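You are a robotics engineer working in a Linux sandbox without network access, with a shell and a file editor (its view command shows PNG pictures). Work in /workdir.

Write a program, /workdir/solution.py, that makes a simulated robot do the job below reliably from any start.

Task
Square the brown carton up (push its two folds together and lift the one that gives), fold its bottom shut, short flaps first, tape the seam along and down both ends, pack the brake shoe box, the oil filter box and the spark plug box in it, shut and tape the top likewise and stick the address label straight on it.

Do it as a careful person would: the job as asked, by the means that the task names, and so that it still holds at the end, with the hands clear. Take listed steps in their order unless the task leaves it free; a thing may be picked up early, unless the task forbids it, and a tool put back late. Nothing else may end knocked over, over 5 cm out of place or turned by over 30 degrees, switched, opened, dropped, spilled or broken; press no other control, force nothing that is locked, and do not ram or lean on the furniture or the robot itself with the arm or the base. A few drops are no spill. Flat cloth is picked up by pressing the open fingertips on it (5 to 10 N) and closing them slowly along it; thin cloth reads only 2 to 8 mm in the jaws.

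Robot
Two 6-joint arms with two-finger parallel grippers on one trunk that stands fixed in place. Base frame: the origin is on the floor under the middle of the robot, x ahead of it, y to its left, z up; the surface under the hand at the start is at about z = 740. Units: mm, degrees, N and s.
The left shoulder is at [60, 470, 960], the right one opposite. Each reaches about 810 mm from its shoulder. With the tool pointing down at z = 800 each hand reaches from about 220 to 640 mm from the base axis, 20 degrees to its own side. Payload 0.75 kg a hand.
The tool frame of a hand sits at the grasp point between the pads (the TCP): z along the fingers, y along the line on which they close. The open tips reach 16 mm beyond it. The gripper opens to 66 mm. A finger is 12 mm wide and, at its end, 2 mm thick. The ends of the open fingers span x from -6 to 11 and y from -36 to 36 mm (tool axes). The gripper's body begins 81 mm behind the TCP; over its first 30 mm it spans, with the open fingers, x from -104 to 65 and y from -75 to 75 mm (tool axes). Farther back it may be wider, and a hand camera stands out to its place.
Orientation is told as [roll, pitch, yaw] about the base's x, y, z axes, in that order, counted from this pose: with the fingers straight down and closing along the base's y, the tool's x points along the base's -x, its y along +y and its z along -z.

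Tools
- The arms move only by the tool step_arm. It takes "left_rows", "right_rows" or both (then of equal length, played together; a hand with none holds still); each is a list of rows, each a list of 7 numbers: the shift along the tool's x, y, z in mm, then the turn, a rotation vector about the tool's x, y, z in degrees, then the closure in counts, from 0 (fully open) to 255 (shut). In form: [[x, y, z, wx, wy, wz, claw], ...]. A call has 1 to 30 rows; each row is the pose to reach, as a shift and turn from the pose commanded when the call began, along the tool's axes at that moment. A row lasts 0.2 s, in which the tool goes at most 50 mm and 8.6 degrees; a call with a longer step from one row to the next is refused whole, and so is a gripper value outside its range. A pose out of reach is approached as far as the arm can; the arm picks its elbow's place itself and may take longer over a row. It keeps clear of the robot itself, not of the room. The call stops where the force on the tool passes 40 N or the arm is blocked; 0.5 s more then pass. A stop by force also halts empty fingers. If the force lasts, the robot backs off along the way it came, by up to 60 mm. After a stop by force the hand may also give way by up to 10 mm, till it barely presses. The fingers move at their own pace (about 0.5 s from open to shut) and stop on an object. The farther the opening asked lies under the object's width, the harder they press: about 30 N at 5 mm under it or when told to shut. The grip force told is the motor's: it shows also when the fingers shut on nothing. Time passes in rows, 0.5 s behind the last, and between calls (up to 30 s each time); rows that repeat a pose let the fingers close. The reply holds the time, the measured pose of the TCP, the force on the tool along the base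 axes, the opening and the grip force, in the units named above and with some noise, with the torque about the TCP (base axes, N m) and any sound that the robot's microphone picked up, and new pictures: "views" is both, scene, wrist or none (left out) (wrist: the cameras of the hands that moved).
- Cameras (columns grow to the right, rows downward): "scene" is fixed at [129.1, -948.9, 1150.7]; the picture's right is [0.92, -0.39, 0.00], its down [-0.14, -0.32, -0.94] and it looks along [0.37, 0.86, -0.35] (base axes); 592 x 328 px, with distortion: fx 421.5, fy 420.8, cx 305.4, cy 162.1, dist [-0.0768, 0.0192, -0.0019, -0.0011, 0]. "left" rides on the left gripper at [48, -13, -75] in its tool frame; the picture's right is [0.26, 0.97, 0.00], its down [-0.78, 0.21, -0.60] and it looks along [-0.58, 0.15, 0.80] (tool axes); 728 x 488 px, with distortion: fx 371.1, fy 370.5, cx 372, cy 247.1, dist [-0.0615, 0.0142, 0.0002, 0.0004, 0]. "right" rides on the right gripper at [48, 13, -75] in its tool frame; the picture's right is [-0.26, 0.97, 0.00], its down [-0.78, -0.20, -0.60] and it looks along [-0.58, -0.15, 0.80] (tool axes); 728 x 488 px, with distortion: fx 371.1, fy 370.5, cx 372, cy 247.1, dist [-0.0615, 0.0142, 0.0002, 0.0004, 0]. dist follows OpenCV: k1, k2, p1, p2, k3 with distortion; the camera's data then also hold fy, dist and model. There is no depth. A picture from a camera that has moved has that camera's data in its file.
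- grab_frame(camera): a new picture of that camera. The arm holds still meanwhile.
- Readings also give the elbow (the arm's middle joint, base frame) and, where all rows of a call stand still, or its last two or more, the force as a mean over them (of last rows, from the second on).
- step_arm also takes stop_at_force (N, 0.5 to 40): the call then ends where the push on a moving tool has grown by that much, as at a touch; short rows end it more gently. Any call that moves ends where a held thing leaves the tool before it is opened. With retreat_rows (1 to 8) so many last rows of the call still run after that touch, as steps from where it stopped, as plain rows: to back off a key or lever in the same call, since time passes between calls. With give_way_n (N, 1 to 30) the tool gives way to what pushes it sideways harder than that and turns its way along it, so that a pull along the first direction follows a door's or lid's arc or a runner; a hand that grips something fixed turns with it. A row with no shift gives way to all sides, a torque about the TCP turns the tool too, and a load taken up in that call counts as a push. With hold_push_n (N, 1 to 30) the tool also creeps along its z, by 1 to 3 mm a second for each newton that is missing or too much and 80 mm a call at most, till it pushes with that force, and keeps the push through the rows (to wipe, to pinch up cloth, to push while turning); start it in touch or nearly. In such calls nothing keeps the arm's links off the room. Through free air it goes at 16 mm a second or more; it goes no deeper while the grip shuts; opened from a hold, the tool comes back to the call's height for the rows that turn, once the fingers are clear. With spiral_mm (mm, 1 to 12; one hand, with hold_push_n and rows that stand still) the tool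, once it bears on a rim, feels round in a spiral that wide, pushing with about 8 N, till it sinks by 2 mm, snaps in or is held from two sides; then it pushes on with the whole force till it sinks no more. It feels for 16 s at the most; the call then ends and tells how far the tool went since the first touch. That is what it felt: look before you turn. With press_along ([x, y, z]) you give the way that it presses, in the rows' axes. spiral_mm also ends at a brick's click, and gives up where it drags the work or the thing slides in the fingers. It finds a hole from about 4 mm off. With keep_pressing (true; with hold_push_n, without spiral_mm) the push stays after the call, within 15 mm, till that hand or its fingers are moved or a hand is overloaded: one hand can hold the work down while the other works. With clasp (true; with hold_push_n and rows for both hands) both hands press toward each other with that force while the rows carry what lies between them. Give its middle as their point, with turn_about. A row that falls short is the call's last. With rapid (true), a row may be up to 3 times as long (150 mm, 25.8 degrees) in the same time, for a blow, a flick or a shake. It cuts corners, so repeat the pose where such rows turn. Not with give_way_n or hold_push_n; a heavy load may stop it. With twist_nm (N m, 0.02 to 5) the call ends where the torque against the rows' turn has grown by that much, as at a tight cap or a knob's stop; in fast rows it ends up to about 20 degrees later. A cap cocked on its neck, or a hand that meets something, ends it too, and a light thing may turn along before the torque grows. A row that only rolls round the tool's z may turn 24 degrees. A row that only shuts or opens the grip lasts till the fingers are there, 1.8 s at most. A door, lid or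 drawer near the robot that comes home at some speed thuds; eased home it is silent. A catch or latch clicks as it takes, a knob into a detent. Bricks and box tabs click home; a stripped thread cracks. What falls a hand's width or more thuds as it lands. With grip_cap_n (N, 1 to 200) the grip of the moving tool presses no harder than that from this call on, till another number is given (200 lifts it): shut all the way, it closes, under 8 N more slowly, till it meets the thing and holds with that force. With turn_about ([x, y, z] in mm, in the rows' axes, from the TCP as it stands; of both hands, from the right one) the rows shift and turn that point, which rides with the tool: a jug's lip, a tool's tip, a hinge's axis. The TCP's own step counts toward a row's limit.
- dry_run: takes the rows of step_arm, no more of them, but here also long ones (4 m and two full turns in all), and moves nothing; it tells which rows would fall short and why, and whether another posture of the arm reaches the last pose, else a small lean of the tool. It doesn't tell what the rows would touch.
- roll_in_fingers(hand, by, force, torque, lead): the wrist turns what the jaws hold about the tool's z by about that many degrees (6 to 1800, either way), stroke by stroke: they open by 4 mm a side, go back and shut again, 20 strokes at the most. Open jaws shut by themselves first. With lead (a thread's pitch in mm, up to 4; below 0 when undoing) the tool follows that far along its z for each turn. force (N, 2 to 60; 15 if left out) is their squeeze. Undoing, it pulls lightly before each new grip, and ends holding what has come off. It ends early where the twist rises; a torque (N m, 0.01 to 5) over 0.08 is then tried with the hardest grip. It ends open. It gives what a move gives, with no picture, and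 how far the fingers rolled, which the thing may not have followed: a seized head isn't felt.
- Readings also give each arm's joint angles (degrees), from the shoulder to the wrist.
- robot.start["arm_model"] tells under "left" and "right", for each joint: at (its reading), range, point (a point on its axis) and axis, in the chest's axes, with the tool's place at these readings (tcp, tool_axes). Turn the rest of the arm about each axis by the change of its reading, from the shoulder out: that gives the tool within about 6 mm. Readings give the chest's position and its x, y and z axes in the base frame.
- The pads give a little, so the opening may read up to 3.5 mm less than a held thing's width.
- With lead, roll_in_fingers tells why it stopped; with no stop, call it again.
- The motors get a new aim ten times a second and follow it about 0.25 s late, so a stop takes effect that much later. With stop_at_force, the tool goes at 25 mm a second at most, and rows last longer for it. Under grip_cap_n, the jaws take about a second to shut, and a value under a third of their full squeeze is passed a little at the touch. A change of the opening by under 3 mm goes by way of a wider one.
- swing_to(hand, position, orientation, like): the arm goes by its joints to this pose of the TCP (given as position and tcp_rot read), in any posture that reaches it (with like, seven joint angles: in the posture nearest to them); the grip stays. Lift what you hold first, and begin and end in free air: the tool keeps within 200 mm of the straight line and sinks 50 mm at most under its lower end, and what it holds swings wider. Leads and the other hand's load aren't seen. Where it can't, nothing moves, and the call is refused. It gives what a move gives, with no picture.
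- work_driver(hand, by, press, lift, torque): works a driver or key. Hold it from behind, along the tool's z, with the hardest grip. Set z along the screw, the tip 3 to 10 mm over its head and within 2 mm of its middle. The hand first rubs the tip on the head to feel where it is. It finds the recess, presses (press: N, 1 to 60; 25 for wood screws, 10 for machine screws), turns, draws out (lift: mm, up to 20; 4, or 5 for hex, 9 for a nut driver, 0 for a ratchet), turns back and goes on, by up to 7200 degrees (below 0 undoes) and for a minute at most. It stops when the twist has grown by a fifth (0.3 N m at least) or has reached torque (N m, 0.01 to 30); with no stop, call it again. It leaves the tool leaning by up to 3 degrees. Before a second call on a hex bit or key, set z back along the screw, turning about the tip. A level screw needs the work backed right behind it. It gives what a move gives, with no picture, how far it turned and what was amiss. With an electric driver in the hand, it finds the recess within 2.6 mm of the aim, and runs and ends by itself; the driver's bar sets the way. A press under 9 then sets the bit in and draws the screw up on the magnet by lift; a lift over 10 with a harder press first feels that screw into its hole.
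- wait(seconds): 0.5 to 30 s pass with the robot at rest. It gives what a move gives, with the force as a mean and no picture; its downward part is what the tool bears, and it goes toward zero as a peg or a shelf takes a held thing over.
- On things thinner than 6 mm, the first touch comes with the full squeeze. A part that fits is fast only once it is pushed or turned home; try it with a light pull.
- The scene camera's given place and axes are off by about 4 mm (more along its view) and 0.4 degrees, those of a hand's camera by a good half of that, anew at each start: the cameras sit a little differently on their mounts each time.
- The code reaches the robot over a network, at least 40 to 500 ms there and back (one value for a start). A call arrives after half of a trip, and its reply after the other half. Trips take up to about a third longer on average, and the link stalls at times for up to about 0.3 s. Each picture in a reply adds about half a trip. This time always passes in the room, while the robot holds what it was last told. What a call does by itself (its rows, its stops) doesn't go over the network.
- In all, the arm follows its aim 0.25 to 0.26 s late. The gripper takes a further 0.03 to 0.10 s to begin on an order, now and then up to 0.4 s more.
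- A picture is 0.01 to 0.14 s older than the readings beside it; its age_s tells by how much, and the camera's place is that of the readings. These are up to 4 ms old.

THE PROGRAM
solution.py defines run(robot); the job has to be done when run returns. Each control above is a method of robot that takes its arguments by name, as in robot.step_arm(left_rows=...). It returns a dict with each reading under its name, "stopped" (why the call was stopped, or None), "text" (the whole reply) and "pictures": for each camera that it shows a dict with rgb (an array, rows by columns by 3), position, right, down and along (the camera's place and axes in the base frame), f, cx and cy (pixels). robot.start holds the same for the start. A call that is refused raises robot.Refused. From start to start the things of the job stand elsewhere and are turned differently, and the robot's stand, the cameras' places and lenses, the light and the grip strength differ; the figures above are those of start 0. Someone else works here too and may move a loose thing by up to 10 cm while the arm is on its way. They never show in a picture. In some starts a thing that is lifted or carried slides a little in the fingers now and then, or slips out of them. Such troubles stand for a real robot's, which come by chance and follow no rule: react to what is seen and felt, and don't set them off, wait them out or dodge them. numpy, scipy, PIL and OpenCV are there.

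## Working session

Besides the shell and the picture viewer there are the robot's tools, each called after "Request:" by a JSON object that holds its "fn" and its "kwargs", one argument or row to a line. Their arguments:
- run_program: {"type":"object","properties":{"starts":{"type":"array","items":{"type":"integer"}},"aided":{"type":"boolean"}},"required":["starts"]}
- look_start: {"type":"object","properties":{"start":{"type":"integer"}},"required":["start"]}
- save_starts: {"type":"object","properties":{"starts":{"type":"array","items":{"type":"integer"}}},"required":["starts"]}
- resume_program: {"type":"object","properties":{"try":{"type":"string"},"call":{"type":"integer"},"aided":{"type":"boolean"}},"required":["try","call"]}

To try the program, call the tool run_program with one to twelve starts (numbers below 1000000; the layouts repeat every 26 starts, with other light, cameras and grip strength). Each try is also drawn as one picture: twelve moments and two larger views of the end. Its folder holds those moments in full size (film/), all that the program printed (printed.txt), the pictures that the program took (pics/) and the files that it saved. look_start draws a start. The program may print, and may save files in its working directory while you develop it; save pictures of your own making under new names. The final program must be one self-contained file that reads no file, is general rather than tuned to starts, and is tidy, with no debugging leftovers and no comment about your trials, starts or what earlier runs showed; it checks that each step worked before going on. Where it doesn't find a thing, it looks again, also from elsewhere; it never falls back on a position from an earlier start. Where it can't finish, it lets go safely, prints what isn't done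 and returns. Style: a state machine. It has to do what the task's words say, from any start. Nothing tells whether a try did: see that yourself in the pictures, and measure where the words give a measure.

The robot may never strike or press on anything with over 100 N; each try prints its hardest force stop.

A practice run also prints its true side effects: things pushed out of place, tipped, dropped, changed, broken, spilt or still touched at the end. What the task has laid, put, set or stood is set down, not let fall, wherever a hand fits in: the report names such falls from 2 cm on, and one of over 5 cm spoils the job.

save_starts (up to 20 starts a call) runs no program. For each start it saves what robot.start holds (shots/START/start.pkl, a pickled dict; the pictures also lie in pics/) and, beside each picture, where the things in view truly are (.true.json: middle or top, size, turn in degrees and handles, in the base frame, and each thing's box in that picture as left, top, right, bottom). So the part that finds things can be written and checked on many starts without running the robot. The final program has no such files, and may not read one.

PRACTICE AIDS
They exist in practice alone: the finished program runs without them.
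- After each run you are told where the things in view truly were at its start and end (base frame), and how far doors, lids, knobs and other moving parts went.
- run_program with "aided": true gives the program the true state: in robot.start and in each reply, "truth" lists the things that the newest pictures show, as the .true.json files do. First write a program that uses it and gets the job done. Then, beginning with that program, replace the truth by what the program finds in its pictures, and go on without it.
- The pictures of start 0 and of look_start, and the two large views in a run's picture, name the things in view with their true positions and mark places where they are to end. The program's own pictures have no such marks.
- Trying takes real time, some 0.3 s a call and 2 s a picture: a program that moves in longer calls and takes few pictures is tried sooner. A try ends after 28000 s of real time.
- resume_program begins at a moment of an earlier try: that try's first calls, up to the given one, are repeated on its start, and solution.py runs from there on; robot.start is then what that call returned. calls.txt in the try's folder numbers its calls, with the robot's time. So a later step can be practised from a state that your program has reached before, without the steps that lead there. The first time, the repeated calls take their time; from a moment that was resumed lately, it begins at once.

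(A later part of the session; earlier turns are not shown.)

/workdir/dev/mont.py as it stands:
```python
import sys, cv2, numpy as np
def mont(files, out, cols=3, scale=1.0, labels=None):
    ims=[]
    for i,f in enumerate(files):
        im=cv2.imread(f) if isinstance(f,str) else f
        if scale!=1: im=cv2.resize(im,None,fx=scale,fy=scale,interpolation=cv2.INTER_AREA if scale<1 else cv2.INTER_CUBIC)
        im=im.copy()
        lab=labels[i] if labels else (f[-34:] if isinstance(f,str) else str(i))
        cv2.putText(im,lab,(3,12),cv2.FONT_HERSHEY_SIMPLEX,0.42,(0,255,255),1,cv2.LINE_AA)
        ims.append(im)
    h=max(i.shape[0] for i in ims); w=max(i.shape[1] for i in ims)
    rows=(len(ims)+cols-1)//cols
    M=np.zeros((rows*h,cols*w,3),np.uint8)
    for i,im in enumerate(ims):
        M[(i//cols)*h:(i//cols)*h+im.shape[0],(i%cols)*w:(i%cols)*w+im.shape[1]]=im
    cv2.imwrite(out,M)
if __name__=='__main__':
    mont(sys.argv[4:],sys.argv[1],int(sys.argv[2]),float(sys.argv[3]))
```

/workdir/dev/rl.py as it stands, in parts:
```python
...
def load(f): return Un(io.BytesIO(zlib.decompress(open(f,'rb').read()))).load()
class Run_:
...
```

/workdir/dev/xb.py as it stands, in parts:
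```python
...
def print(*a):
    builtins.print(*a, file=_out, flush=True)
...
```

```bash
pkill -f dry3.py; cd /workdir/runs; for s in 52 65 69 53 73 75 54 71; do echo "#### $s"; grep -E '==|TROUBLE|STOP|CRASH|STRAYED' 062_start$s/out.txt | cut -c1-200 | awk '{printf "%s | ", $0} END {print ""}' | sed 's/  */ /g' | cut -c1-2200; done
```

```text
#### 52
#0 t0 cpu1 == survey | #31 t70 cpu28 == make_room | #79 t179 cpu32 == square | #122 t285 cpu42 == stand | #135 t333 cpu55 == fold_short | #141 STOP stopped in row 5 (right hand): the held thing left the tool; the commanded pose is now the measured one in <lambda>:2654>fold_short:2253>move:665>call2:2594 | #150 t372 cpu58 == fold_long | #160 STRAYED [554.2 16.4] [520.1 -52.6] | #160 t400 cpu61 == tape | #205 t508 cpu70 == check_tape | #210 t518 cpu72 == turn | #238 t632 cpu101 == turn | #238 t632 cpu101 == tape | #290 t750 cpu110 == check_tape | #295 t762 cpu112 == flip | #306 TROUBLE the carton could not be lifted where it stood flip:2364>tip_over:1970 | #316 t826 cpu134 == flip | #330 t891 cpu152 == spread | #341 t928 cpu157 == pack | #359 t969 cpu160 == pack | #374 t1016 cpu167 == pack | #390 t1052 cpu169 == pack | #390 t1052 cpu169 == fold_short | #408 STOP stopped in row 4 (left hand): the held thing left the tool; the commanded pose is now the measured one in <lambda>:2654>fold_short:2253>move:665>call2:2594 | #417 t1134 cpu192 == fold_long | #427 t1164 cpu195 == tape | #477 t1282 cpu207 == check_tape | #482 t1292 cpu209 == turn | #482 TROUBLE there is no way to slide the carton to its place turn:2350>slide_to:1934>need:1738 | #492 t1326 cpu231 == turn | #492 TROUBLE there is no way to slide the carton to its place turn:2350>slide_to:1934>need:1738 | #502 t1368 cpu263 == turn | #502 TROUBLE there is no way to slide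 the carton to its place turn:2350>slide_to:1934>need:1738 | 
#### 65
#0 t0 cpu1 == survey | #31 t79 cpu26 == make_room | #62 t169 cpu28 == square | #96 t281 cpu36 == stand | #109 t333 cpu50 == fold_short | #114 STOP stopped in row 5 (left hand): the held thing left the tool; the commanded pose is now the measured one in <lambda>:2654>fold_short:2253>move:665>call2:2594 | #123 t367 cpu53 == fold_long | #133 t399 cpu56 == tape | #141 TROUBLE the tape gun does not reach the seam tape:2302>need:1738 | #157 t457 cpu59 == check_tape | #162 t466 cpu60 == fold_long | #183 t535 cpu79 == tape | #230 t660 cpu88 == check_tape | #235 t669 cpu90 == turn | #261 t774 cpu112 == turn | #261 t774 cpu112 == tape | #308 t898 cpu121 == check_tape | #313 t909 cpu123 == flip | #326 t977 cpu145 == spread | #348 t1068 cpu169 == pack | #364 t1109 cpu172 == pack | #381 t1158 cpu176 == pack | #396 t1200 cpu179 == pack | #396 t1200 cpu179 == fold_short | #402 STOP stopped in row 4 (left hand): the held thing left the tool; the commanded pose is now the measured one in <lambda>:2654>fold_short:2253>move:665>call2:2594 | #411 t1235 cpu182 == fold_long | #422 t1275 cpu187 == tape | #469 t1407 cpu199 == check_tape | #474 t1421 cpu201 == turn | #499 t1534 cpu251 == turn | #499 t1534 cpu251 == tape | #546 t1658 cpu263 == check_tape | #551 t1667 cpu265 == take_label | #569 TROUBLE the label feeder is not to be seen take_label:2420>see_label:2416>search:1854 | #579 t1722 cpu271 == take_label | #597 TROUBLE the label feeder is not to be seen take_label:2420>see_label:2416>search:1854 | #607 t1777 cpu276 == take_label | #625 TROUBLE the label feeder is not to be seen take_label:2420>see_label:2416>search:1854 | 
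#### 69
#0 t0 cpu1 == survey | #31 t77 cpu26 == make_room | #63 t168 cpu29 == square | #107 t308 cpu57 == stand | #120 t362 cpu71 == fold_short | #127 STOP stopped in row 4 (right hand): the held thing left the tool; the commanded pose is now the measured one in <lambda>:2654>fold_short:2253>move:665>call2:2594 | #136 t404 cpu75 == fold_long | #157 t471 cpu89 == tape | #205 t595 cpu98 == check_tape | #210 t606 cpu100 == turn | #237 t714 cpu125 == turn | #237 t714 cpu125 == tape | #284 t837 cpu134 == check_tape | #289 t848 cpu135 == flip | #304 t934 cpu165 == spread | #325 t1019 cpu190 == pack | #341 t1061 cpu193 == pack | #355 t1103 cpu197 == pack | #374 t1143 cpu200 == pack | #374 t1143 cpu200 == fold_short | #386 t1173 cpu204 == fold_long | #397 t1209 cpu207 == tape | #445 t1336 cpu218 == check_tape | #450 t1348 cpu220 == turn | #476 t1468 cpu251 == turn | #476 t1468 cpu251 == tape | #523 t1585 cpu261 == check_tape | #528 t1594 cpu263 == take_label | #541 STOP stopped in row 16 (left hand): the force on the tool passed its limit at 40 N (the readings are from after the in <lambda>:2654>take_label:2431>move:665>call2:2594 | #541 TROUBLE stopped in row 16 (left hand): the force on the tool passed its limit at 40 N (the readings are from after the stop); the commanded pose is now the measured one take_label:2431>play:669 | #551 t1657 cpu280 == take_label | #560 STOP stopped in row 17 (left hand): the held thing left the tool; the commanded pose is now the measured one in <lambda>:2654>take_label:2431>move:665>call2:2594 | #560 TROUBLE stopped in row 17 (left hand): the held thing left the tool; the commanded pose is now the measured one take_label:2431>play:669>move:665>send:692 | #570 t1710 cpu295 == take_label | #583 STOP stopped in row 22 (left hand): the force on the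 tool passed its limit at 40 N (the readings are from after the in <lambda>:2654>take_label:2431>move:665>call2:2594 | #583 TROUBLE stopped in row 22 (left hand): the force on the tool passed its limit at 40 N (the readings are from after the stop); the commanded pose is now the measured one take_label:2431>play:669 | #585 STOP stopped in row 8 (left hand): the force on the tool passed its limit at 40 N (
#### 53
#0 t0 cpu1 == survey | #31 TROUBLE the pictures do not agree survey:2151>need:1738 | #36 t100 cpu23 == survey | #65 t166 cpu45 == make_room | #98 t250 cpu47 == square | #149 TROUBLE the arms find no way to do it square:2171>approach:1830>begin:1780>need:1738 | #159 t383 cpu69 == square | #211 TROUBLE the arms find no way to do it square:2171>approach:1830>begin:1780>need:1738 | #221 t508 cpu90 == square | #277 TROUBLE the arms find no way to do it square:2171>approach:1830>begin:1780>need:1738 | 
#### 73
#0 t0 cpu1 == survey | #31 t67 cpu26 == make_room | #79 t172 cpu31 == square | #79 TROUBLE there is no place where the arms can work on the carton square:2168>drag_flat:2201>best_spot:1905>need:1738 | #89 t191 cpu36 == square | #89 TROUBLE there is no place where the arms can work on the carton square:2168>drag_flat:2201>best_spot:1905>need:1738 | #99 t206 cpu40 == square | #99 TROUBLE there is no place where the arms can work on the carton square:2168>drag_flat:2201>best_spot:1905>need:1738 | 
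#### 75
#0 t0 cpu1 == survey | #31 t78 cpu29 == make_room | #62 t174 cpu32 == square | #93 t271 cpu40 == stand | #106 t326 cpu54 == fold_short | #111 STOP stopped in row 5 (right hand): the held thing left the tool; the commanded pose is now the measured one in <lambda>:2654>fold_short:2253>move:665>call2:2594 | #120 t361 cpu57 == fold_long | #130 t391 cpu60 == tape | #180 t520 cpu69 == check_tape | #185 t531 cpu70 == tape | #213 TROUBLE the left arm does not reach [414. -83. 959.] tape:2313>lift_off:2104>move:661 | #227 t635 cpu78 == check_tape | 
#### 54
#0 t0 cpu1 == survey | #31 t71 cpu30 == make_room | #59 STOP stopped in row 1 (left hand): the held thing left the tool; the commanded pose is now the measured one in <lambda>:2654>make_room:2163>set_aside:2042>move_box:2008>begin:1781>travel:717>cal | #59 TROUBLE stopped in row 1 (left hand): the held thing left the tool; the commanded pose is now the measured one make_room:2163>set_aside:2042>move_box:2008>begin:1781>travel:717>send:692 | #83 t210 cpu36 == make_room | #83 t210 cpu36 == square | #103 TROUBLE a pose was out of reach square:2175>play:669>move:665>send:692 | #114 t291 cpu53 == square | #173 TROUBLE a pose was out of reach square:2175>play:669>move:665>send:692 | #184 t456 cpu88 == square | #204 TROUBLE a pose was out of reach square:2175>play:669>move:665>send:692 | 
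#### 71
#0 t0 cpu2 == survey | #31 t68 cpu27 == make_room | #50 t121 cpu28 == square | #81 t204 cpu36 == stand | #93 t254 cpu51 == fold_short | #109 STOP stopped in row 24 (right hand): the force on the tool passed its limit at 40 N (the readings are from after th in <lambda>:2654>fold_short:2250>move:665>call2:2594 | #109 TROUBLE stopped in row 24 (right hand): the force on the tool passed its limit at 40 N (the readings are from after the stop); the commanded pose is now the measured one fold_short:2250>play:66 | #121 t329 cpu68 == fold_short | #126 STOP stopped in row 4 (left hand): the held thing left the tool; the commanded pose is now the measured one in <lambda>:2654>fold_short:2253>move:665>call2:2594 | #135 t361 cpu70 == fold_long | #145 t389 cpu73 == tape | #194 t498 cpu81 == check_tape | #199 t506 cpu83 == turn | #222 t598 cpu107 == turn | #222 t598 cpu107 == tape | #271 t706 cpu116 == check_tape | #276 t715 cpu117 == flip | #290 t794 cpu154 == spread | #311 t866 cpu177 == pack | #329 t904 cpu182 == pack | #347 t945 cpu186 == pack | #363 t982 cpu188 == pack | #363 t982 cpu188 == fold_short | #368 STOP stopped in row 5 (left hand): the held thing left the tool; the commanded pose is now the measured one in <lambda>:2654>fold_short:2253>move:665>call2:2594 | #377 t1010 cpu192 == fold_long | #387 t1038 cpu195 == tape | #426 TROUBLE there is no way to lay the tape gun down tape:2324>lay_gun:2084>need:1738 | #438 t1141 cpu208 == check_tape | #441 t1147 cpu210 == fold_long | #444 TROUBLE something is where the right hand has to go fold_long:2266>approach:1830>begin:1781>travel:705 | #457 t1180 cpu217 == check_tape | #460 t1185 cpu218 == fold_long | #463 TROUBLE something is where the right hand has to go fold_long:2266>approach:1830>begin:1781>travel:705 | #475 t1215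 cpu224 == check_tape | #478 t1220 cpu226 == fold_long | #481 TROUBLE something is where the right hand has to go fold_long:2266>approach:1830>begin:1781>travel:705 | #493 t1251 cpu233 == check_tape | 
```

```bash
cd /workdir/dev; cat wrap.py rl.py t_dbg.py; cat ../fin/geo.py ../fin/obj.py
```

```text
# ---- dev wrapper (not part of the final program)
import pickle, zlib, base64, io, time, traceback, sys
np.set_printoptions(suppress=True, precision=1, linewidth=200)
LOG = open('out.txt', 'w'); DET = open('det.txt', 'w')
PATIENCE = 3
STOP_AT = globals().get('STOP_AT'); CK = globals().get('CK')
def log(*a): print(*a, file=LOG, flush=True); print(*a, file=DET, flush=True)
class D: n = 0; t = 0; truth = {}; fresh = {}; robot = None; pics = []
class Pk(pickle.Pickler):
    def persistent_id(s, o):
        if isinstance(o, type) and globals().get(o.__name__) is o: return o.__name__
        if o is D.robot: return 'ROBOT'
class Un(pickle.Unpickler):
    def persistent_load(s, p): return D.robot if p == 'ROBOT' else globals()[p]
def dump(o, name):
    f = io.BytesIO(); Pk(f).dump(o); open(name, 'wb').write(zlib.compress(f.getvalue()))
_call, _look, _fit_carton, _fit_hold, _locate = Body.call, Eyes.look, fit_carton, fit_hold, locate
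def call(s, name, **a):
    try: r = _call(s, name, **a)
    except NoWay as e: log('  REFUSED', str(e)[:200]); raise
    D.n += 1; D.t = r.get('t', D.t)
    if name == 'grab_frame':
        for t in r.get('truth') or []: D.truth[t['name']] = D.fresh[t['name']] = t
    else:
        D.fresh = {}
        hs = [h for h in HANDS if h + '_rows' in a or a.get('hand') == h]
        who = '>'.join(f'{f.name}:{f.lineno}' for f in traceback.extract_stack()[:-1] if f.name not in ('call', 'send', 'run', 'enter', '<module>', 'play') and 'solution' in f.filename)
        snd = ' '.join(l for l in r['text'].splitlines() if l.startswith('heard'))
        D.pending = (hs, f'{D.n} t{D.t:.0f} {who} rows{len(a.get(hs[0] + "_rows", []))} {snd} {r["stopped"] or ""}', r)
        odd = [l for l in r['text'].splitlines() if 'joints allow' not in l and not l.startswith(('left_', 'right_', 't:', 'chest', 'heard', 'stopped'))]
        if odd and globals().get('ODD', 1): print('   TEXT', ' // '.join(odd)[:400], file=DET)
        if r['stopped']: log(f'  #{D.n} STOP {r["stopped"][:110]} in {who}')
        D.body = s
    return r
D.pending = None
def flush():
    if D.pending:
        hs, line, r = D.pending; D.pending = None
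        print(line, *[f'| {h[0]} at{apply(D.body.arm[h].actual, D.body.arm[h].point).round()} lag{D.body.arm[h].lag()} p{D.body.arm[h].press} F{np.round(r[h + "_force"])} w{D.body.arm[h].width}' for h in hs], file=DET, flush=True)
def call2(s, name, **a):
    flush(); return call(s, name, **a)
Body.call = call2
def look(s, c):
    v = _look(s, c); v.n = D.n
    dump(dict(n=D.n, camera=c, T=v.T, robot=v.robot, open=getattr(v, 'open', 0), q=getattr(v, 'q', 0), truth=dict(D.fresh),
              tool={h: (a.actual, a.width) for h, a in s.body.arm.items()}, carton=D.job.carton, things=D.job.things, packed=D.job.packed, hold=D.job.hold), f'v{D.n:03d}.pk')
    return v
Eyes.look = look
def kerr(k):
    out = []
    for name, t in D.fresh.items():
        w = name.split()
        if name == 'brown carton': out.insert(0, f'front{k.wall("front")[:3, 3] - t["centre"]}')
        elif name == 'brown carton left wall': out.append(f'shear {k.shear:.0f}/{t["now"]:.0f}')
        elif name == 'brown carton back wall': out.insert(0, f'back{k.wall("back")[:3, 3] - t["centre"]}')
        elif name.endswith('flap') and (w[3] == 'top') == (k.T[2, 1] > 0): out.append(f'{w[2][0]}{w[3][0]} {k.flaps[w[2], TOP if w[3] == "top" else BOTTOM]:.0f}/{t["now"]:.0f}')
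    return f'({k.T[0, 3]:.0f},{k.T[1, 3]:.0f},{k.yaw:.0f}) ' + ' '.join(out)
def terr(name, th):
    t = D.truth.get('red tape gun' if name == GUN_NAME else name)
    return f'{name[:5]}{th.T[:2, 3].round()}' + (f'{np.append(th.T[:2, 3] - t["centre"][:2], wrap(heading(th.T[:3, 0]) - t["yaw"], 90))}' if t and 'yaw' in t else '')
def fit_carton(views, carton, around, radius=0.0):
    k, f = _fit_carton(views, carton, around, radius)
    if len(views) > 1 or radius: log(f'  #{D.n} fit_carton r{radius} {f.support:.2f} n{f.count} moved {k.T[:2, 3] - carton.T[:2, 3]} {wrap(k.yaw - carton.yaw):.0f}', kerr(k))
    return k, f
def locate(views, thing, *a):
    t, f = _locate(views, thing, *a)
    if thing.looks is FLAT_LABEL.looks: log(f'  #{D.n} label {f.support:.2f} n{f.count} shift', (inv(thing.T) @ t.T)[:2, 3], f'{wrap(heading(t.T[:3, 0]) - heading(thing.T[:3, 0])):.1f}')
    return t, f
def fit_hold(view, tool, width, hold, doubt):
    h, f = _fit_hold(view, tool, width, hold, doubt); t = D.fresh.get('red tape gun')
    log(f'  #{D.n} hold {h} {f.support:.2f} n{f.count}', (apply(tool @ gun_in_hand(h), (0, 0, 29)) - t['centre']) if t else ''); return h, f
_span = Job.span
def span(s):
    r = _span(s); log(f'  #{D.n} span {r:.1f}'); return r
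Job.span = span
_sight = Bench.sight
def sight(s, name, hand):
    r = _sight(s, name, hand); log(f'  #{D.n} sight', terr(name, s.thing(name)), 'NONE' if r is None else ''); return r
Bench.sight = sight
_strayed = strayed
def strayed(views, thing, around):
    r = _strayed(views, thing, around)
    if r: log(f'  #{D.n} STRAYED', thing.T[:2, 3], r.T[:2, 3])
    return r
def enter(s, state):
    flush(); name = state.__name__
    dump((s, name, D.n), f'ck{D.n:03d}_{name}.pk'); log(f'#{D.n} t{D.t:.0f} cpu{time.process_time():.0f} == {name}')
    if STOP_AT and STOP_AT(s, name): raise SystemExit
    try: return state()
    except Trouble as e:
        log(f'  #{D.n} TROUBLE', e, '>'.join(f'{f.name}:{f.lineno}' for f in traceback.extract_tb(sys.exc_info()[2])[1:])); raise
    except Exception: log('  CRASH', traceback.format_exc()[-700:]); raise
    finally:
        if name == 'survey' and s.carton: D.fresh = D.truth; log('  ', kerr(s.carton)[:70], *[terr(n, t) for n, t in s.things.items() if n != LABEL_NAME])
Job.enter = enter
def run(robot):
    D.robot = robot
    if CK: job, name, D.n = Un(io.BytesIO(zlib.decompress(base64.b64decode(CK)))).load()
    else: job, name = Job(robot), 'survey'
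    D.job = job
    try: globals().get('EXPERIMENT', lambda j, n: j.run(getattr(j, n)))(job, name)
    except SystemExit: pass
    except Exception: log(traceback.format_exc()[-900:])
    flush(); log(f'#{D.n} t{D.t:.0f} cpu{time.process_time():.0f} END')
# helpers to load the views of a real run
import sys,pickle,glob,os,time,zlib,io,json
sys.path.insert(0,'/workdir/dev')
from mont import mont
for f in 'kin vis geo pln mot per cal obj eye way job'.split(): exec(compile(open(f'/workdir/fin/{f}.py').read(),f,'exec'))
np.set_printoptions(suppress=True, precision=1, linewidth=200)
class Un(pickle.Unpickler):
    def persistent_load(s,p): return None if p=='ROBOT' else globals().get(p.replace('Prism','Solid'),object)
def load(f): return Un(io.BytesIO(zlib.decompress(open(f,'rb').read()))).load()
class Run_:
    def __init__(s,name):
        s.d=glob.glob(f'/workdir/runs/{name}')[0]
        s.ns=sorted(int(os.path.basename(f)[1:-3]) for f in glob.glob(s.d+'/v[0-9]*.pk'))
        s.pics=sorted((f for f in glob.glob(s.d+'/pics/*.png')),key=lambda f:int(os.path.basename(f).split('_')[0]))[-len(s.ns):]
        s.cks={int(os.path.basename(f)[2:].split('_')[0]):f for f in sorted(glob.glob(s.d+'/ck*.pk'),key=os.path.getmtime)}
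        s.job=load(s.cks[max(s.cks)])[0]
    def ck(s,n): return load(s.cks[n])[0]
    def view(s,n):
        m=load(f'{s.d}/v{n:03d}.pk'); f=s.pics[s.ns.index(n)]; assert m['camera'] in f,(f,m['camera'])
        pic=json.load(open(f[:-4]+'.json')); pic['rgb']=cv2.imread(f)[...,::-1]
        v=View(m['camera'],pic); v.robot,v.q,v.open,v.m,v.n=m['robot'],m['q'],m['open'],m,n
        s.job.eyes.prepare(v); v.T=m['T']; return v
def overlay(v,shape,s=1,around=(),im=None,col=(255,0,0),match=True):
    if im is None: im=cv2.resize(v.rgb[...,::-1],None,fx=s,fy=s,interpolation=cv2.INTER_CUBIC).copy()
    dot=lambda p,c:cv2.circle(im,tuple(int(a) for a in ((p+.5)*s-.5)*8),8,c,-1,cv2.LINE_AA,3)
    for p in v.project(outline(v,shape,list(around),1.5)[2]):
        if abs(p).max()<2000: dot(p,col)
    if match:
        m=Match(v,shape,list(around),5,4)
        for p in (m.px if len(m.part) else []): dot(p,(0,255,0))
    return im
# t_dbg.py state n: run from pickled state, show the last choose() calls before the failure
exec(open('/workdir/dev/dry2.py').read().split("if __name__")[0])
def load(n,st): return pickle.load(open(f'/tmp/dj/{n}_{st}.pkl','rb'))
HIST=[]; _choose=choose
def choose(arm,keys,start=None,beside=None):
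    r=_choose(arm,keys,start,beside); HIST.append((arm,keys,beside,r)); del HIST[:-400]; return r
def explain(arm,keys,beside,r):
    out=[]
    for i,k in enumerate(keys):
        at=min(i,len(beside.poses)-1) if beside else 0
        q=ik_all(arm.shoulder,k.poses); room=np.minimum(np.minimum(q-arm.offset-Q_LO,Q_HI-q+arm.offset).min(1),q[:,2]-22)
        n=len(k.options(arm,hand_blocks(beside.poses[at],beside.widths[at]) if beside else ())[0])
        out.append(f'{(room>3.5).sum()}/{n}'+(f'{q[room.argmax()].round()}@{k.poses[room.argmax()][:3,3].round()}' if n==0 else ''))
    return arm.hand[0]+' '+(f'{r.cost:.0f} ' if r else 'None ')+' '.join(out)
def run_until_fail(n,st):
    J=load(n,st); st=getattr(J,st)
    try:
        while st: st=J.enter(st)
    except Exception as e: print(n,repr(e),{a[:5]:(*b.T[:2,3].round().tolist(),round(heading(b.T[:3,0]))) for a,b in J.things.items()},'carton',J.carton.T[:2,3],J.carton.yaw)
    return J
if __name__=='__main__':
    for n in map(int,sys.argv[3:]):
        J=run_until_fail(n,sys.argv[1])
        for h in HIST[-int(sys.argv[2]):]: print('  ',explain(*h)[:300])


def block(T, xs, ys, zs):
    """A box given by its extents in the frame T: its centre's pose and half sizes."""
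    lo, hi = np.array([xs, ys, zs], float).T
    return T @ pose((lo + hi) / 2), (hi - lo) / 2


HAND_PARTS = [((-38, 25), (-75, 75), (-104, -78)), ((25, 63), (-25, 25), (-97, -73)),
              ((-115, -38), (-25, 25), (-145, -98)), ((-35, 35), (-35, 35), (-230, -104))]
TIP = vec(3.5, 0, 15)
FINGER_ALONG, FINGER_THICK = [0, 15, 35, 55, 75, 93], [2, 7, 14, 24, 28, 28]


def balls(corners, T=np.eye(4)):
    """A box, given by two corners in the frame T, as balls (x, y, z, radius) that fill it and its corners."""
    lo, hi = corners
    r = (hi - lo).min() / 2
    axes = [np.linspace(a + r, b - r, 1 + math.ceil((b - a - 2 * r) / (1.5 * r))) for a, b in zip(lo, hi)]
    inside = [(*apply(T, p), r) for p in itertools.product(*axes)]
    return inside + [(*apply(T, p), 3) for p in itertools.product(*zip(lo + 3, hi - 3))]


@functools.lru_cache(200)
def hand_balls(width, skip):
    """The hand as balls, without the last `skip` mm of the fingertips."""
    found = [ball for part in HAND_PARTS for ball in balls(np.array(part, float).T)]
    for along in (1, 7, 14, 22, 32, 44, 58, 75):
        if along > skip:
            r, s = np.interp(along, FINGER_ALONG, FINGER_THICK) / 2, along / 73
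            found += [(x, side * (width / 2 + 0.087 * along + r), 15 - along, r) for side in (-1, 1)
                      for x in np.linspace(r - 1.5 - 26.5 * s, 8.5 + 21.5 * s - r, 2 if along < 20 else 3)]
    return np.array(found)


def hand_blocks(T, width):
    fingers = [((-14, 18), (-width / 2 - 14, width / 2 + 14), (-20, 15)),
               ((-28, 30), (-width / 2 - 28, width / 2 + 28), (-78, -20))]
    return [block(T, *part) for part in HAND_PARTS + fingers]


def link_blocks(shoulder, q):
    _, P, _ = chain(shoulder, q)
    return [block(pose(a, aim(b - a, cross(b - a, EZ + 0.01))), (-r, r), (-r, r), (-20, np.linalg.norm(b - a) + 20))
            for a, b, r in ((P[1], P[2], 42), (P[2], P[3], 36))]


def distances(points, blocks, within, floor=TABLE):
    """Distance of each point to the floor or the nearest box, as far as it is under `within`."""
    flat = points.reshape(-1, 3)
    lo, hi = flat.min(0) - within, flat.max(0) + within
    least = np.minimum(flat[:, 2] - floor, within)
    for T, half in blocks:
        span = np.abs(T[:3, :3]) @ half
        if (T[:3, 3] + span > lo).all() and (T[:3, 3] - span < hi).all():
            d = np.abs((flat - T[:3, 3]) @ T[:3, :3]) - half
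            out = np.maximum(d, 0)
            deep = np.minimum(np.maximum(np.maximum(d[:, 0], d[:, 1]), d[:, 2]), 0)
            least = np.minimum(least, np.sqrt(np.einsum('ij,ij->i', out, out)) + deep)
    return least.reshape(points.shape[:-1])


LONG, WIDE, TALL, FLAP = 220.0, 150.0, 101.0, 76.0
LONG_SIDES, SHORT_SIDES = ('front', 'back'), ('left', 'right')
SIDES = LONG_SIDES + SHORT_SIDES
BOTTOM, TOP = -1, 1
ROBOT_STAND = block(np.eye(4), (-400, 168), (-700, 700), (700, 850))
NEAR_STAND = block(np.eye(4), (-400, 178), (-700, 700), (700, 855))


class Carton:
    """The carton. Its frame lies in its middle: x along the long walls, y toward the top, z from front to back."""

    def __init__(self, T, shear=2.0, flaps=None):
        self.T, self.shear, self.walls = T, shear, {}
        self.flaps = {(side, end): 0.0 for side in SIDES for end in (BOTTOM, TOP)}
        self.flaps.update(flaps or {})

    def but(self, T=None, shear=None, flaps=None):
        return Carton(self.T if T is None else T, self.shear if shear is None else shear, {**self.flaps, **(flaps or {})})

    def wall(self, side):
        """Frame in the middle of a wall's card: y toward the top, z outward."""
        if side not in self.walls:
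            u = ry(-self.shear) @ EX
            at, out = (-WIDE / 2 * u, -EZ) if side in LONG_SIDES else (LONG / 2 * EX, cross(EY, u))
            sign = 1 if side in ('front', 'right') else -1
            self.walls[side] = self.T @ pose(sign * (at + 2 * out), aim(sign * out, EY))
        return self.walls[side]

    def flap(self, side, end, angle=None):
        """Frame on a flap's crease: y toward its free edge, z outward."""
        angle = self.flaps[side, end] if angle is None else angle
        crease = 50.8 if side in LONG_SIDES else 46.8
        return self.wall(side) @ pose((0, end * crease, 0), rz(90 - 90 * end) @ rx(-angle))

    def blocks(self, *without):
        """Its walls and flaps, leaving out the flaps named."""
        boxes = []
        for side in SIDES:
            half = LONG / 2 if side in LONG_SIDES else WIDE / 2
            boxes.append((self.wall(side), vec(half, TALL / 2, 1.5)))
            boxes += [(self.flap(side, end) @ pose(FLAP / 2 * EY), vec(half - 3, FLAP / 2, 1.5))
                      for end in (BOTTOM, TOP) if (side, end) not in without]
        return boxes

    def folded(self, sides, end, angle):
        return self.but(flaps={(side, end): angle for side in sides})

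    def facing(self, hand, sides=SIDES):
        """The one of these walls that looks most toward the hand's side."""
        return max(sides, key=lambda side: self.wall(side)[1, 2] * SHOULDER[hand][1, 3])

    def lowest(self):
        return min(T[2, 3] - np.abs(T[2, :3]) @ half for T, half in self.blocks())

    def contains(self, point):
        """Whether a point lies within its walls, at any height."""
        x, _, z = apply(inv(self.T), point)
        return self.shear > 60 and abs(self.T[2, 1]) > 0.9 and abs(x) < LONG / 2 and abs(z) < WIDE / 2

    def rise(self, T):
        """How high a thing at this pose is lifted to be clear."""
        return 130 if self.contains(T[:3, 3]) else 70

    def gap(self, blocks, within=60.0):
        """How far it is from these boxes and the robot's stand."""
        grid = np.array(list(itertools.product(np.linspace(-1, 1, 6), (-1, 0, 1), [0])))
        points = np.array([apply(T, grid * half) for T, half in self.blocks()])
        return distances(points, [*blocks, ROBOT_STAND], within, -np.inf).min()

    def over_table(self, gap=0.0):
        return self.but(T=pose((TABLE + gap - self.lowest()) * EZ) @ self.T)

    def moved(self, x, y, yaw):
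        """The carton with its middle at (x, y) and its long walls heading `yaw`."""
        return self.but(T=pose((x, y, self.T[2, 3]), rz(yaw - self.yaw) @ self.T[:3, :3]))

    @property
    def yaw(self):
        return heading(self.T[:3, 0])


class Room:
    """What one arm has to keep clear of."""

    def __init__(self, arm, blocks, width, held=()):
        self.arm, self.blocks = arm, list(blocks) + [ROBOT_STAND]
        self.balls = np.array([*hand_balls(width, 0), *held])

    def gap(self, q):
        T, P, _ = chain(self.arm.shoulder, q)
        points = np.vstack([apply(T, self.balls[:, :3]), P[2] + np.linspace(0, 1, 9)[:, None] * (P[3] - P[2])])
        return (distances(points, self.blocks, 70) - np.append(self.balls[:, 3], [38] * 9)).min()

    def way(self, start, goal, margin=18.0):
        """A clear path of joint angles, by two random trees that grow toward each other."""
        scale = vec(8, 8, 6, 3, 3.5, 1.5)
        ends = [(q, self.gap(q) - 2) for q in (start, goal)]

        def free(a, b):
            n = int(np.linalg.norm((b - a) * scale) / 14) + 1
            for k in np.argsort(np.arange(1, n + 1) * 0.618 % 1) + 1:
                q = a + (b - a) * k / n
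                need = min([margin] + [gap + 0.12 * np.linalg.norm((q - end) * scale) for end, gap in ends])
                if slack(q - self.arm.offset) < 0.6 or self.gap(q) < need:
                    return False
            return True

        def tidy(path):
            for _ in range(25):
                if len(path) > 2:
                    i, j = sorted(rng.choice(len(path), 2, replace=False))
                    if j > i + 1 and free(path[i], path[j]):
                        path = path[:i + 1] + path[j:]
            return path

        rng = np.random.default_rng(0)
        if free(start, goal):
            return [goal]
        trees = [[(start, None)], [(goal, None)]]
        for k in range(900):
            grown, other = trees[k % 2], trees[1 - k % 2]
            mix = start + rng.uniform(-0.1, 1.1) * (goal - start)
            aimed = mix + vec(0, -12, 0, 0, 0, 0) + rng.normal(0, 1, 6) * vec(12, 14, 16, 15, 15, 15) * (0.5 + k / 200)
            node = min(grown, key=lambda n: np.linalg.norm((n[0] - aimed) * scale))
            q = node[0] + (aimed - node[0]) * min(1, 110 / np.linalg.norm((aimed - node[0]) * scale))
            if not free(node[0], q):
                continue
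            grown.append((q, node))
            near = min(other, key=lambda n: np.linalg.norm((n[0] - q) * scale))
            if free(q, near[0]):
                halves = [[], []]
                for half, n in zip(halves, (grown[-1], near)):
                    while n is not None:
                        half.append(n[0])
                        n = n[1]
                return tidy(halves[k % 2][::-1] + halves[1 - k % 2])[1:]
        return None


class Thing:
    """Something that stands on a level: its frame, the solids that show in pictures and the boxes that it fills.

    It counts as seen where the pictures show the share `sure` of its outline.
    """

    def __init__(self, T, looks, fills, sure=0.45):
        self.T, self.looks, self.fills, self.sure = T, looks, fills, sure

    def at(self, T):
        thing = copy.copy(self)
        thing.T = T
        return thing

    def shape(self):
        return [(self.T @ T, solid, colour) for T, solid, colour in self.looks]

    def blocks(self):
        return [(self.T @ T, half) for T, half in self.fills]


def part(xs, ys, zs):
    return block(np.eye(4), xs, ys, zs)


class Box(Thing):
    def __init__(self, colour, length, width, height):
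        x, y = (-length / 2, length / 2), (-width / 2, width / 2)
        looks = solids([part(x, y, (height * 0.6, height))], colour + '+white') + solids([part(x, y, (0, height * 0.6))])
        super().__init__(np.eye(4), looks, [part(x, y, (0, height))])
        self.colour, self.size = colour, vec(length, width, height)

    def rim(self):
        """Points round its foot."""
        return apply(self.T, np.array([(a, b, 0.3) for a in np.linspace(-0.5, 0.5, 7) for b in (-0.5, 0, 0.5)]) * self.size)

    def tumbled(self):
        """The box as it lies on its two largest faces."""
        a, b, c = sorted(self.size, reverse=True)
        return [Box(self.colour, a, b, c), Box(self.colour, a, c, b)]


BOXES = {'brake shoe box': Box('red', 116, 54, 34), 'oil filter box': Box('green', 50, 50, 40),
         'spark plug box': Box('yellow', 86, 24, 24)}

# The tape gun lies on its side: x toward its nose, z up. It runs along -y when its nose is down.
ROLLER, HANDLE_MIDDLE = vec(141, -51, 29), vec(-89.4, -16.3, 29)
GUN = Thing(np.eye(4),
            [(np.eye(4), drum(36.5, 10.2, 54.3, 6.3, 54), 'tape'), (np.eye(4), drum(36.5, 10.2, 35.4, 6.3, 55.5), 'red'),
             (np.eye(4), prism([(82, 32), (126, -45), (127, -44), (83, 33)], 5, 53), 'tape'),
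             (pose(HANDLE_MIDDLE), brick(66.4, 10.2, 18.6, 7.8), 'red'),
             *solids([part((120, 156), (-64, -18), (4, 54)), part((-30, 120), (-48, 0), (0, 4)), part((-24, 0), (-32, 0), (4, 46))])],
            [part((-156, -22), (-27, -5), (10, 48)), part((-22, 94), (-46, 64), (0, 58)), part((94, 154), (-63, -15), (0, 54))])


def gun_in_hand(hold):
    """The gun's frame in tool axes. `hold`: where the handle is gripped (along, across, up), its hang and its play."""
    along, across, up, hang, play = hold
    return inv(pose((along, HANDLE_MIDDLE[1] + across + 0.3 * play, up), rz(-play) @ ry(-hang) @ DOWN))


# The label lies on its feeder and juts out toward -y.
LABEL_LENGTH, LABEL_WIDTH, LABEL = 114.0, 76.0, pose((0, -27, 75), rz(90))
FEEDER_BODY = Thing(np.eye(4), solids([part((-59, 59), (-54, 58), (40, 74))], 'dark'), [part((-60, 60), (-60, 60), (0, 75))], 0.3)
FEEDER = Thing(np.eye(4), solids([part((-38, 38), (-84, 30), (74.5, 75))], 'paper') + FEEDER_BODY.looks, FEEDER_BODY.fills, 0.3)
JUTTING_LABEL = Thing(np.eye(4), [], [part((-46, 46), (-94, -58), (62, 86))])
FLAT_LABEL = Thing(np.eye(4), solids([part((-57, 57), (-38, 38), (0, 0.5))], 'paper'), [])

# The leaflet leans away from its lower edge, which runs along y.
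LEAFLET = Thing(np.eye(4), [], [block(pose(0 * EX, ry(30)), (-5, 100), (-320, 320), (-10, 310))])
FLAT = Thing(np.eye(4), solids(Carton(pose(6.1 * EZ)).blocks(), 'card'), [])
```

```bash
cd /workdir/runs; cat 062_start69/out.txt | sed -n '/#523/,$p' | cut -c1-220 | head -24; grep -nE '^5(29|3[0-9]|4[0-3]) ' 062_start69/det.txt | cut -c1-260; ls 062_start69 062_start69/film | grep -v pk | head -40
```

```text
  #523 sight tape [ 352. -583.][-3.1 -0.4 -0.3] 
#523 t1585 cpu261 == check_tape
  #528 fit_carton r0.0 0.81 n411 moved [ 3.2 -0.4] 0 (404,-151,-110) back[ 1.9 -0.3  0.3] front[ 2.1 -1.6  0.3] bt 44/90 lt 90/90 ft 44/90 rt 90/90
  #528 fit_carton r0.0 0.90 n431 moved [ 3.3 -0.6] 0 (404,-152,-110) back[ 1.7 -1.1  0.3] front[ 2.4 -1.   0.3] bt 90/90 lt 90/90 ft 90/90 rt 90/90
  #528 fit_carton r0.0 0.75 n394 moved [ 3.1 -0.7] 0 (404,-152,-110) back[ 1.6 -1.3  0.3] front[ 2.3 -1.1  0.3] bt 11/90 lt 90/90 ft 22/90 rt 90/90
#528 t1594 cpu263 == take_label
  #531 label 0.95 n79 shift [ 8.1 26.5] -29.8
  #541 STOP stopped in row 16 (left hand): the force on the tool passed its limit at 40 N (the readings are from after the in <lambda>:2654>take_label:2431>move:665>call2:2594
  #541 TROUBLE stopped in row 16 (left hand): the force on the tool passed its limit at 40 N (the readings are from after the stop); the commanded pose is now the measured one take_label:2431>play:669>move:665>send:692
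  #551 fit_carton r0.0 0.92 n469 moved [-1.6  0.4] 0 (402,-151,-110) back[ 0.2 -0.3  0.3] front[ 0.7 -1.   0.3] rt 90/90 lt 90/90 bt 90/90 ft 90/90 shear 88/88
#551 t1657 cpu280 == take_label
  #554 label 0.94 n81 shift [12.6 19. ] -24.2
  #560 STOP stopped in row 17 (left hand): the held thing left the tool; the commanded pose is now the measured one in <lambda>:2654>take_label:2431>move:665>call2:2594
  #560 TROUBLE stopped in row 17 (left hand): the held thing left the tool; the commanded pose is now the measured one take_label:2431>play:669>move:665>send:692
  #570 fit_carton r0.0 0.93 n475 moved [ 0.3 -0. ] -0 (403,-151,-110) back[ 0.6 -0.1  0.3] front[ 0.9 -1.2  0.3] rt 90/90 lt 90/90 bt 90/90 ft 90/90 shear 89/88
#570 t1710 cpu295 == take_label
  #573 label 0.94 n83 shift [12.7 24.9] -25.4
  #583 STOP stopped in row 22 (left hand): the force on the tool passed its limit at 40 N (the readings are from after the in <lambda>:2654>take_label:2431>move:665>call2:2594
  #583 TROUBLE stopped in row 22 (left hand): the force on the tool passed its limit at 40 N (the readings are from after the stop); the commanded pose is now the measured one take_label:2431>play:669>move:665>send:692
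  #585 STOP stopped in row 8 (left hand): the force on the tool passed its limit at 40 N (the readings are from after the  in <lambda>:2654>recover:2508>let_go:2492>move:665>call2:2594
  #593 fit_carton r0.0 0.81 n380 moved [-1.5 -6.2] 0 (401,-157,-109) back[ 0.5 -2.2  0.3] front[ 1.  -0.4  0.3] rt 90/90 lt 90/90 bt 90/90 ft 90/90 shear 87/88
#601 t1796 cpu312 END
501:529 t1599 <lambda>:2654>take_label:2420>see_label:2409>views_of:1801>begin:1781>travel:717>call2:2594 rows8   | l at[354.  95. 914.] lag[ 0.6  0.6 -0.5] p[0. 0. 0.] F[ 4. -8. -2.] w65.7
503:532 t1619 <lambda>:2654>take_label:2425>approach:1830>begin:1781>travel:717>call2:2594 rows19   | l at[428. 134. 953.] lag[ 0.2 -0.  -0.5] p[0. 0. 0.] F[ 2. -8. -3.] w25.7
504:533 t1624 <lambda>:2654>take_label:2425>approach:1830>begin:1781>travel:717>call2:2594 rows19   | l at[365. 148. 827.] lag[-1.6  0.8 -0.4] p[0. 0. 0.] F[ 2. -0.  3.] w25.7
505:535 t1626 <lambda>:2654>take_label:2427>move:665>call2:2594 rows4   | l at[387. 136. 814.] lag[-1.7  1.1 -0.9] p[0. 0. 0.] F[-4.  3.  4.] w25.7
506:536 t1628 <lambda>:2654>take_label:2428>settle:746>call2:2594 rows1   | l at[389. 135. 814.] lag[ 0.9  0.8 -0.6] p[0. 0. 0.] F[-1.  2.  5.] w25.7
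507:537 t1628 <lambda>:2654>take_label:2428>settle:746>call2:2594 rows1   | l at[388. 135. 812.] lag[-0.3 -0.1 -2.7] p[0. 0. 0.] F[ 1. -2. -6.] w25.7
508:538 t1630 <lambda>:2654>take_label:2428>settle:746>call2:2594 rows1   | l at[388. 133. 816.] lag[-0.3 -1.7  0.6] p[0. 0. 0.] F[ 2. -4. -6.] w25.7
509:539 t1632 <lambda>:2654>take_label:2429>move:665>call2:2594 rows8   | l at[415. 118. 815.] lag[-1.4 -1.   0.1] p[0. 0. 0.] F[-4.  4.  4.] w25.7
510:540 t1634 <lambda>:2654>take_label:2430>grip:695>move:665>call2:2594 rows4   | l at[414. 118. 812.] lag[-2.1 -0.7 -2.8] p[0. 0. 0.] F[-7.  5.  3.] w6.2
514:541 t1638 <lambda>:2654>take_label:2431>move:665>call2:2594 rows22  stopped in row 16 (left hand): the force on the tool passed its limit at 40 N (the readings are from after the stop); the commanded pose is now the measured one | l at[419. 120. 864.] lag[
516:542 t1639 <lambda>:2654>recover:2508>let_go:2487>move:665>call2:2594 rows1   | l at[420. 120. 866.] lag[0.7 0.1 1.2] p[0. 0. 0.] F[ 2. -1. -1.] w0.0 | r at[ 327. -353.  992.] lag[0.9 1.6 3.3] p[0. 0. 0.] F[1. 1. 0.] w65.5
518:543 t1642 <lambda>:2654>recover:2508>let_go:2492>move:665>call2:2594 rows8   | l at[404. 128. 922.] lag[ 0.3 -0.6  3.5] p[0. 0. 0.] F[ 4. -4. -5.] w0.0
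062_start69:
calls.txt
det.txt
film
film.png
out.txt
pics
printed.txt
solution.py

062_start69/film:
00_0s.png
01_137s.png
02_305s.png
03_472s.png
04_723s.png
05_985s.png
06_1210s.png
07_1416s.png
08_1551s.png
09_1624s.png
10_1711s.png
11_1796s.png
```

```bash
cd /workdir/dev; cat > t_tmp.py <<'E'
from rl import *
for s in (65,69):
    R=Run_(f'062_start{s}'); last=None
    for n in R.ns:
        m=load(f'{R.d}/v{n:03d}.pk'); t=m['truth']
        k=[a for a in t if 'feeder' in a or 'label' in a]
        for a in k:
            key=(a,tuple(np.round(np.array(t[a]['centre'])/3)))
            d=locals().setdefault('seen',{})
            if a not in d or np.linalg.norm(np.array(t[a]['centre'])-d[a])>2:
                d[a]=np.array(t[a]['centre']); print(s,n,a,np.round(t[a]['centre']),t[a].get('yaw'), 'model', m['things'].get('label feeder').T[:2,3] if m['things'].get('label feeder') else None)
    seen={}
E
python3 t_tmp.py
```

```text
65 5 address label [474.  61. 815.] -94.0 model None
65 5 label feeder [500.  59. 777.] -94.0 model None
65 491 address label [297.  69. 740.] -93.0 model [500.7  59.2]
65 491 label feeder [411.  65. 795.] -93.0 model [500.7  59.2]
65 496 label feeder [399.  78. 795.] -99.0 model [500.7  59.2]
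69 5 address label [445.  70. 815.] -90.0 model None
69 5 label feeder [471.  70. 777.] -90.0 model None
69 312 address label [454.  97. 816.] -120.0 model [472.4  70. ]
69 322 label feeder [469.  77. 777.] -96.0 model [472.4  70. ]
69 548 address label [456.  98. 815.] -120.0 model [467.2  76.9]
69 548 label feeder [471.  78. 777.] -97.0 model [467.2  76.9]
69 567 address label [456. 106. 816.] -122.0 model [468.6  78. ]
69 567 label feeder [469.  86. 777.] -99.0 model [468.6  78. ]
69 590 address label [313. -50. 931.] -12.0 model [470.2  84.4]
69 590 label feeder [353.  74. 799.] -13.0 model [470.2  84.4]
69 592 address label [317. -37. 933.] -11.0 model [470.2  84.4]
69 593 address label [312. -65. 933.] -11.0 model [470.2  84.4]
```

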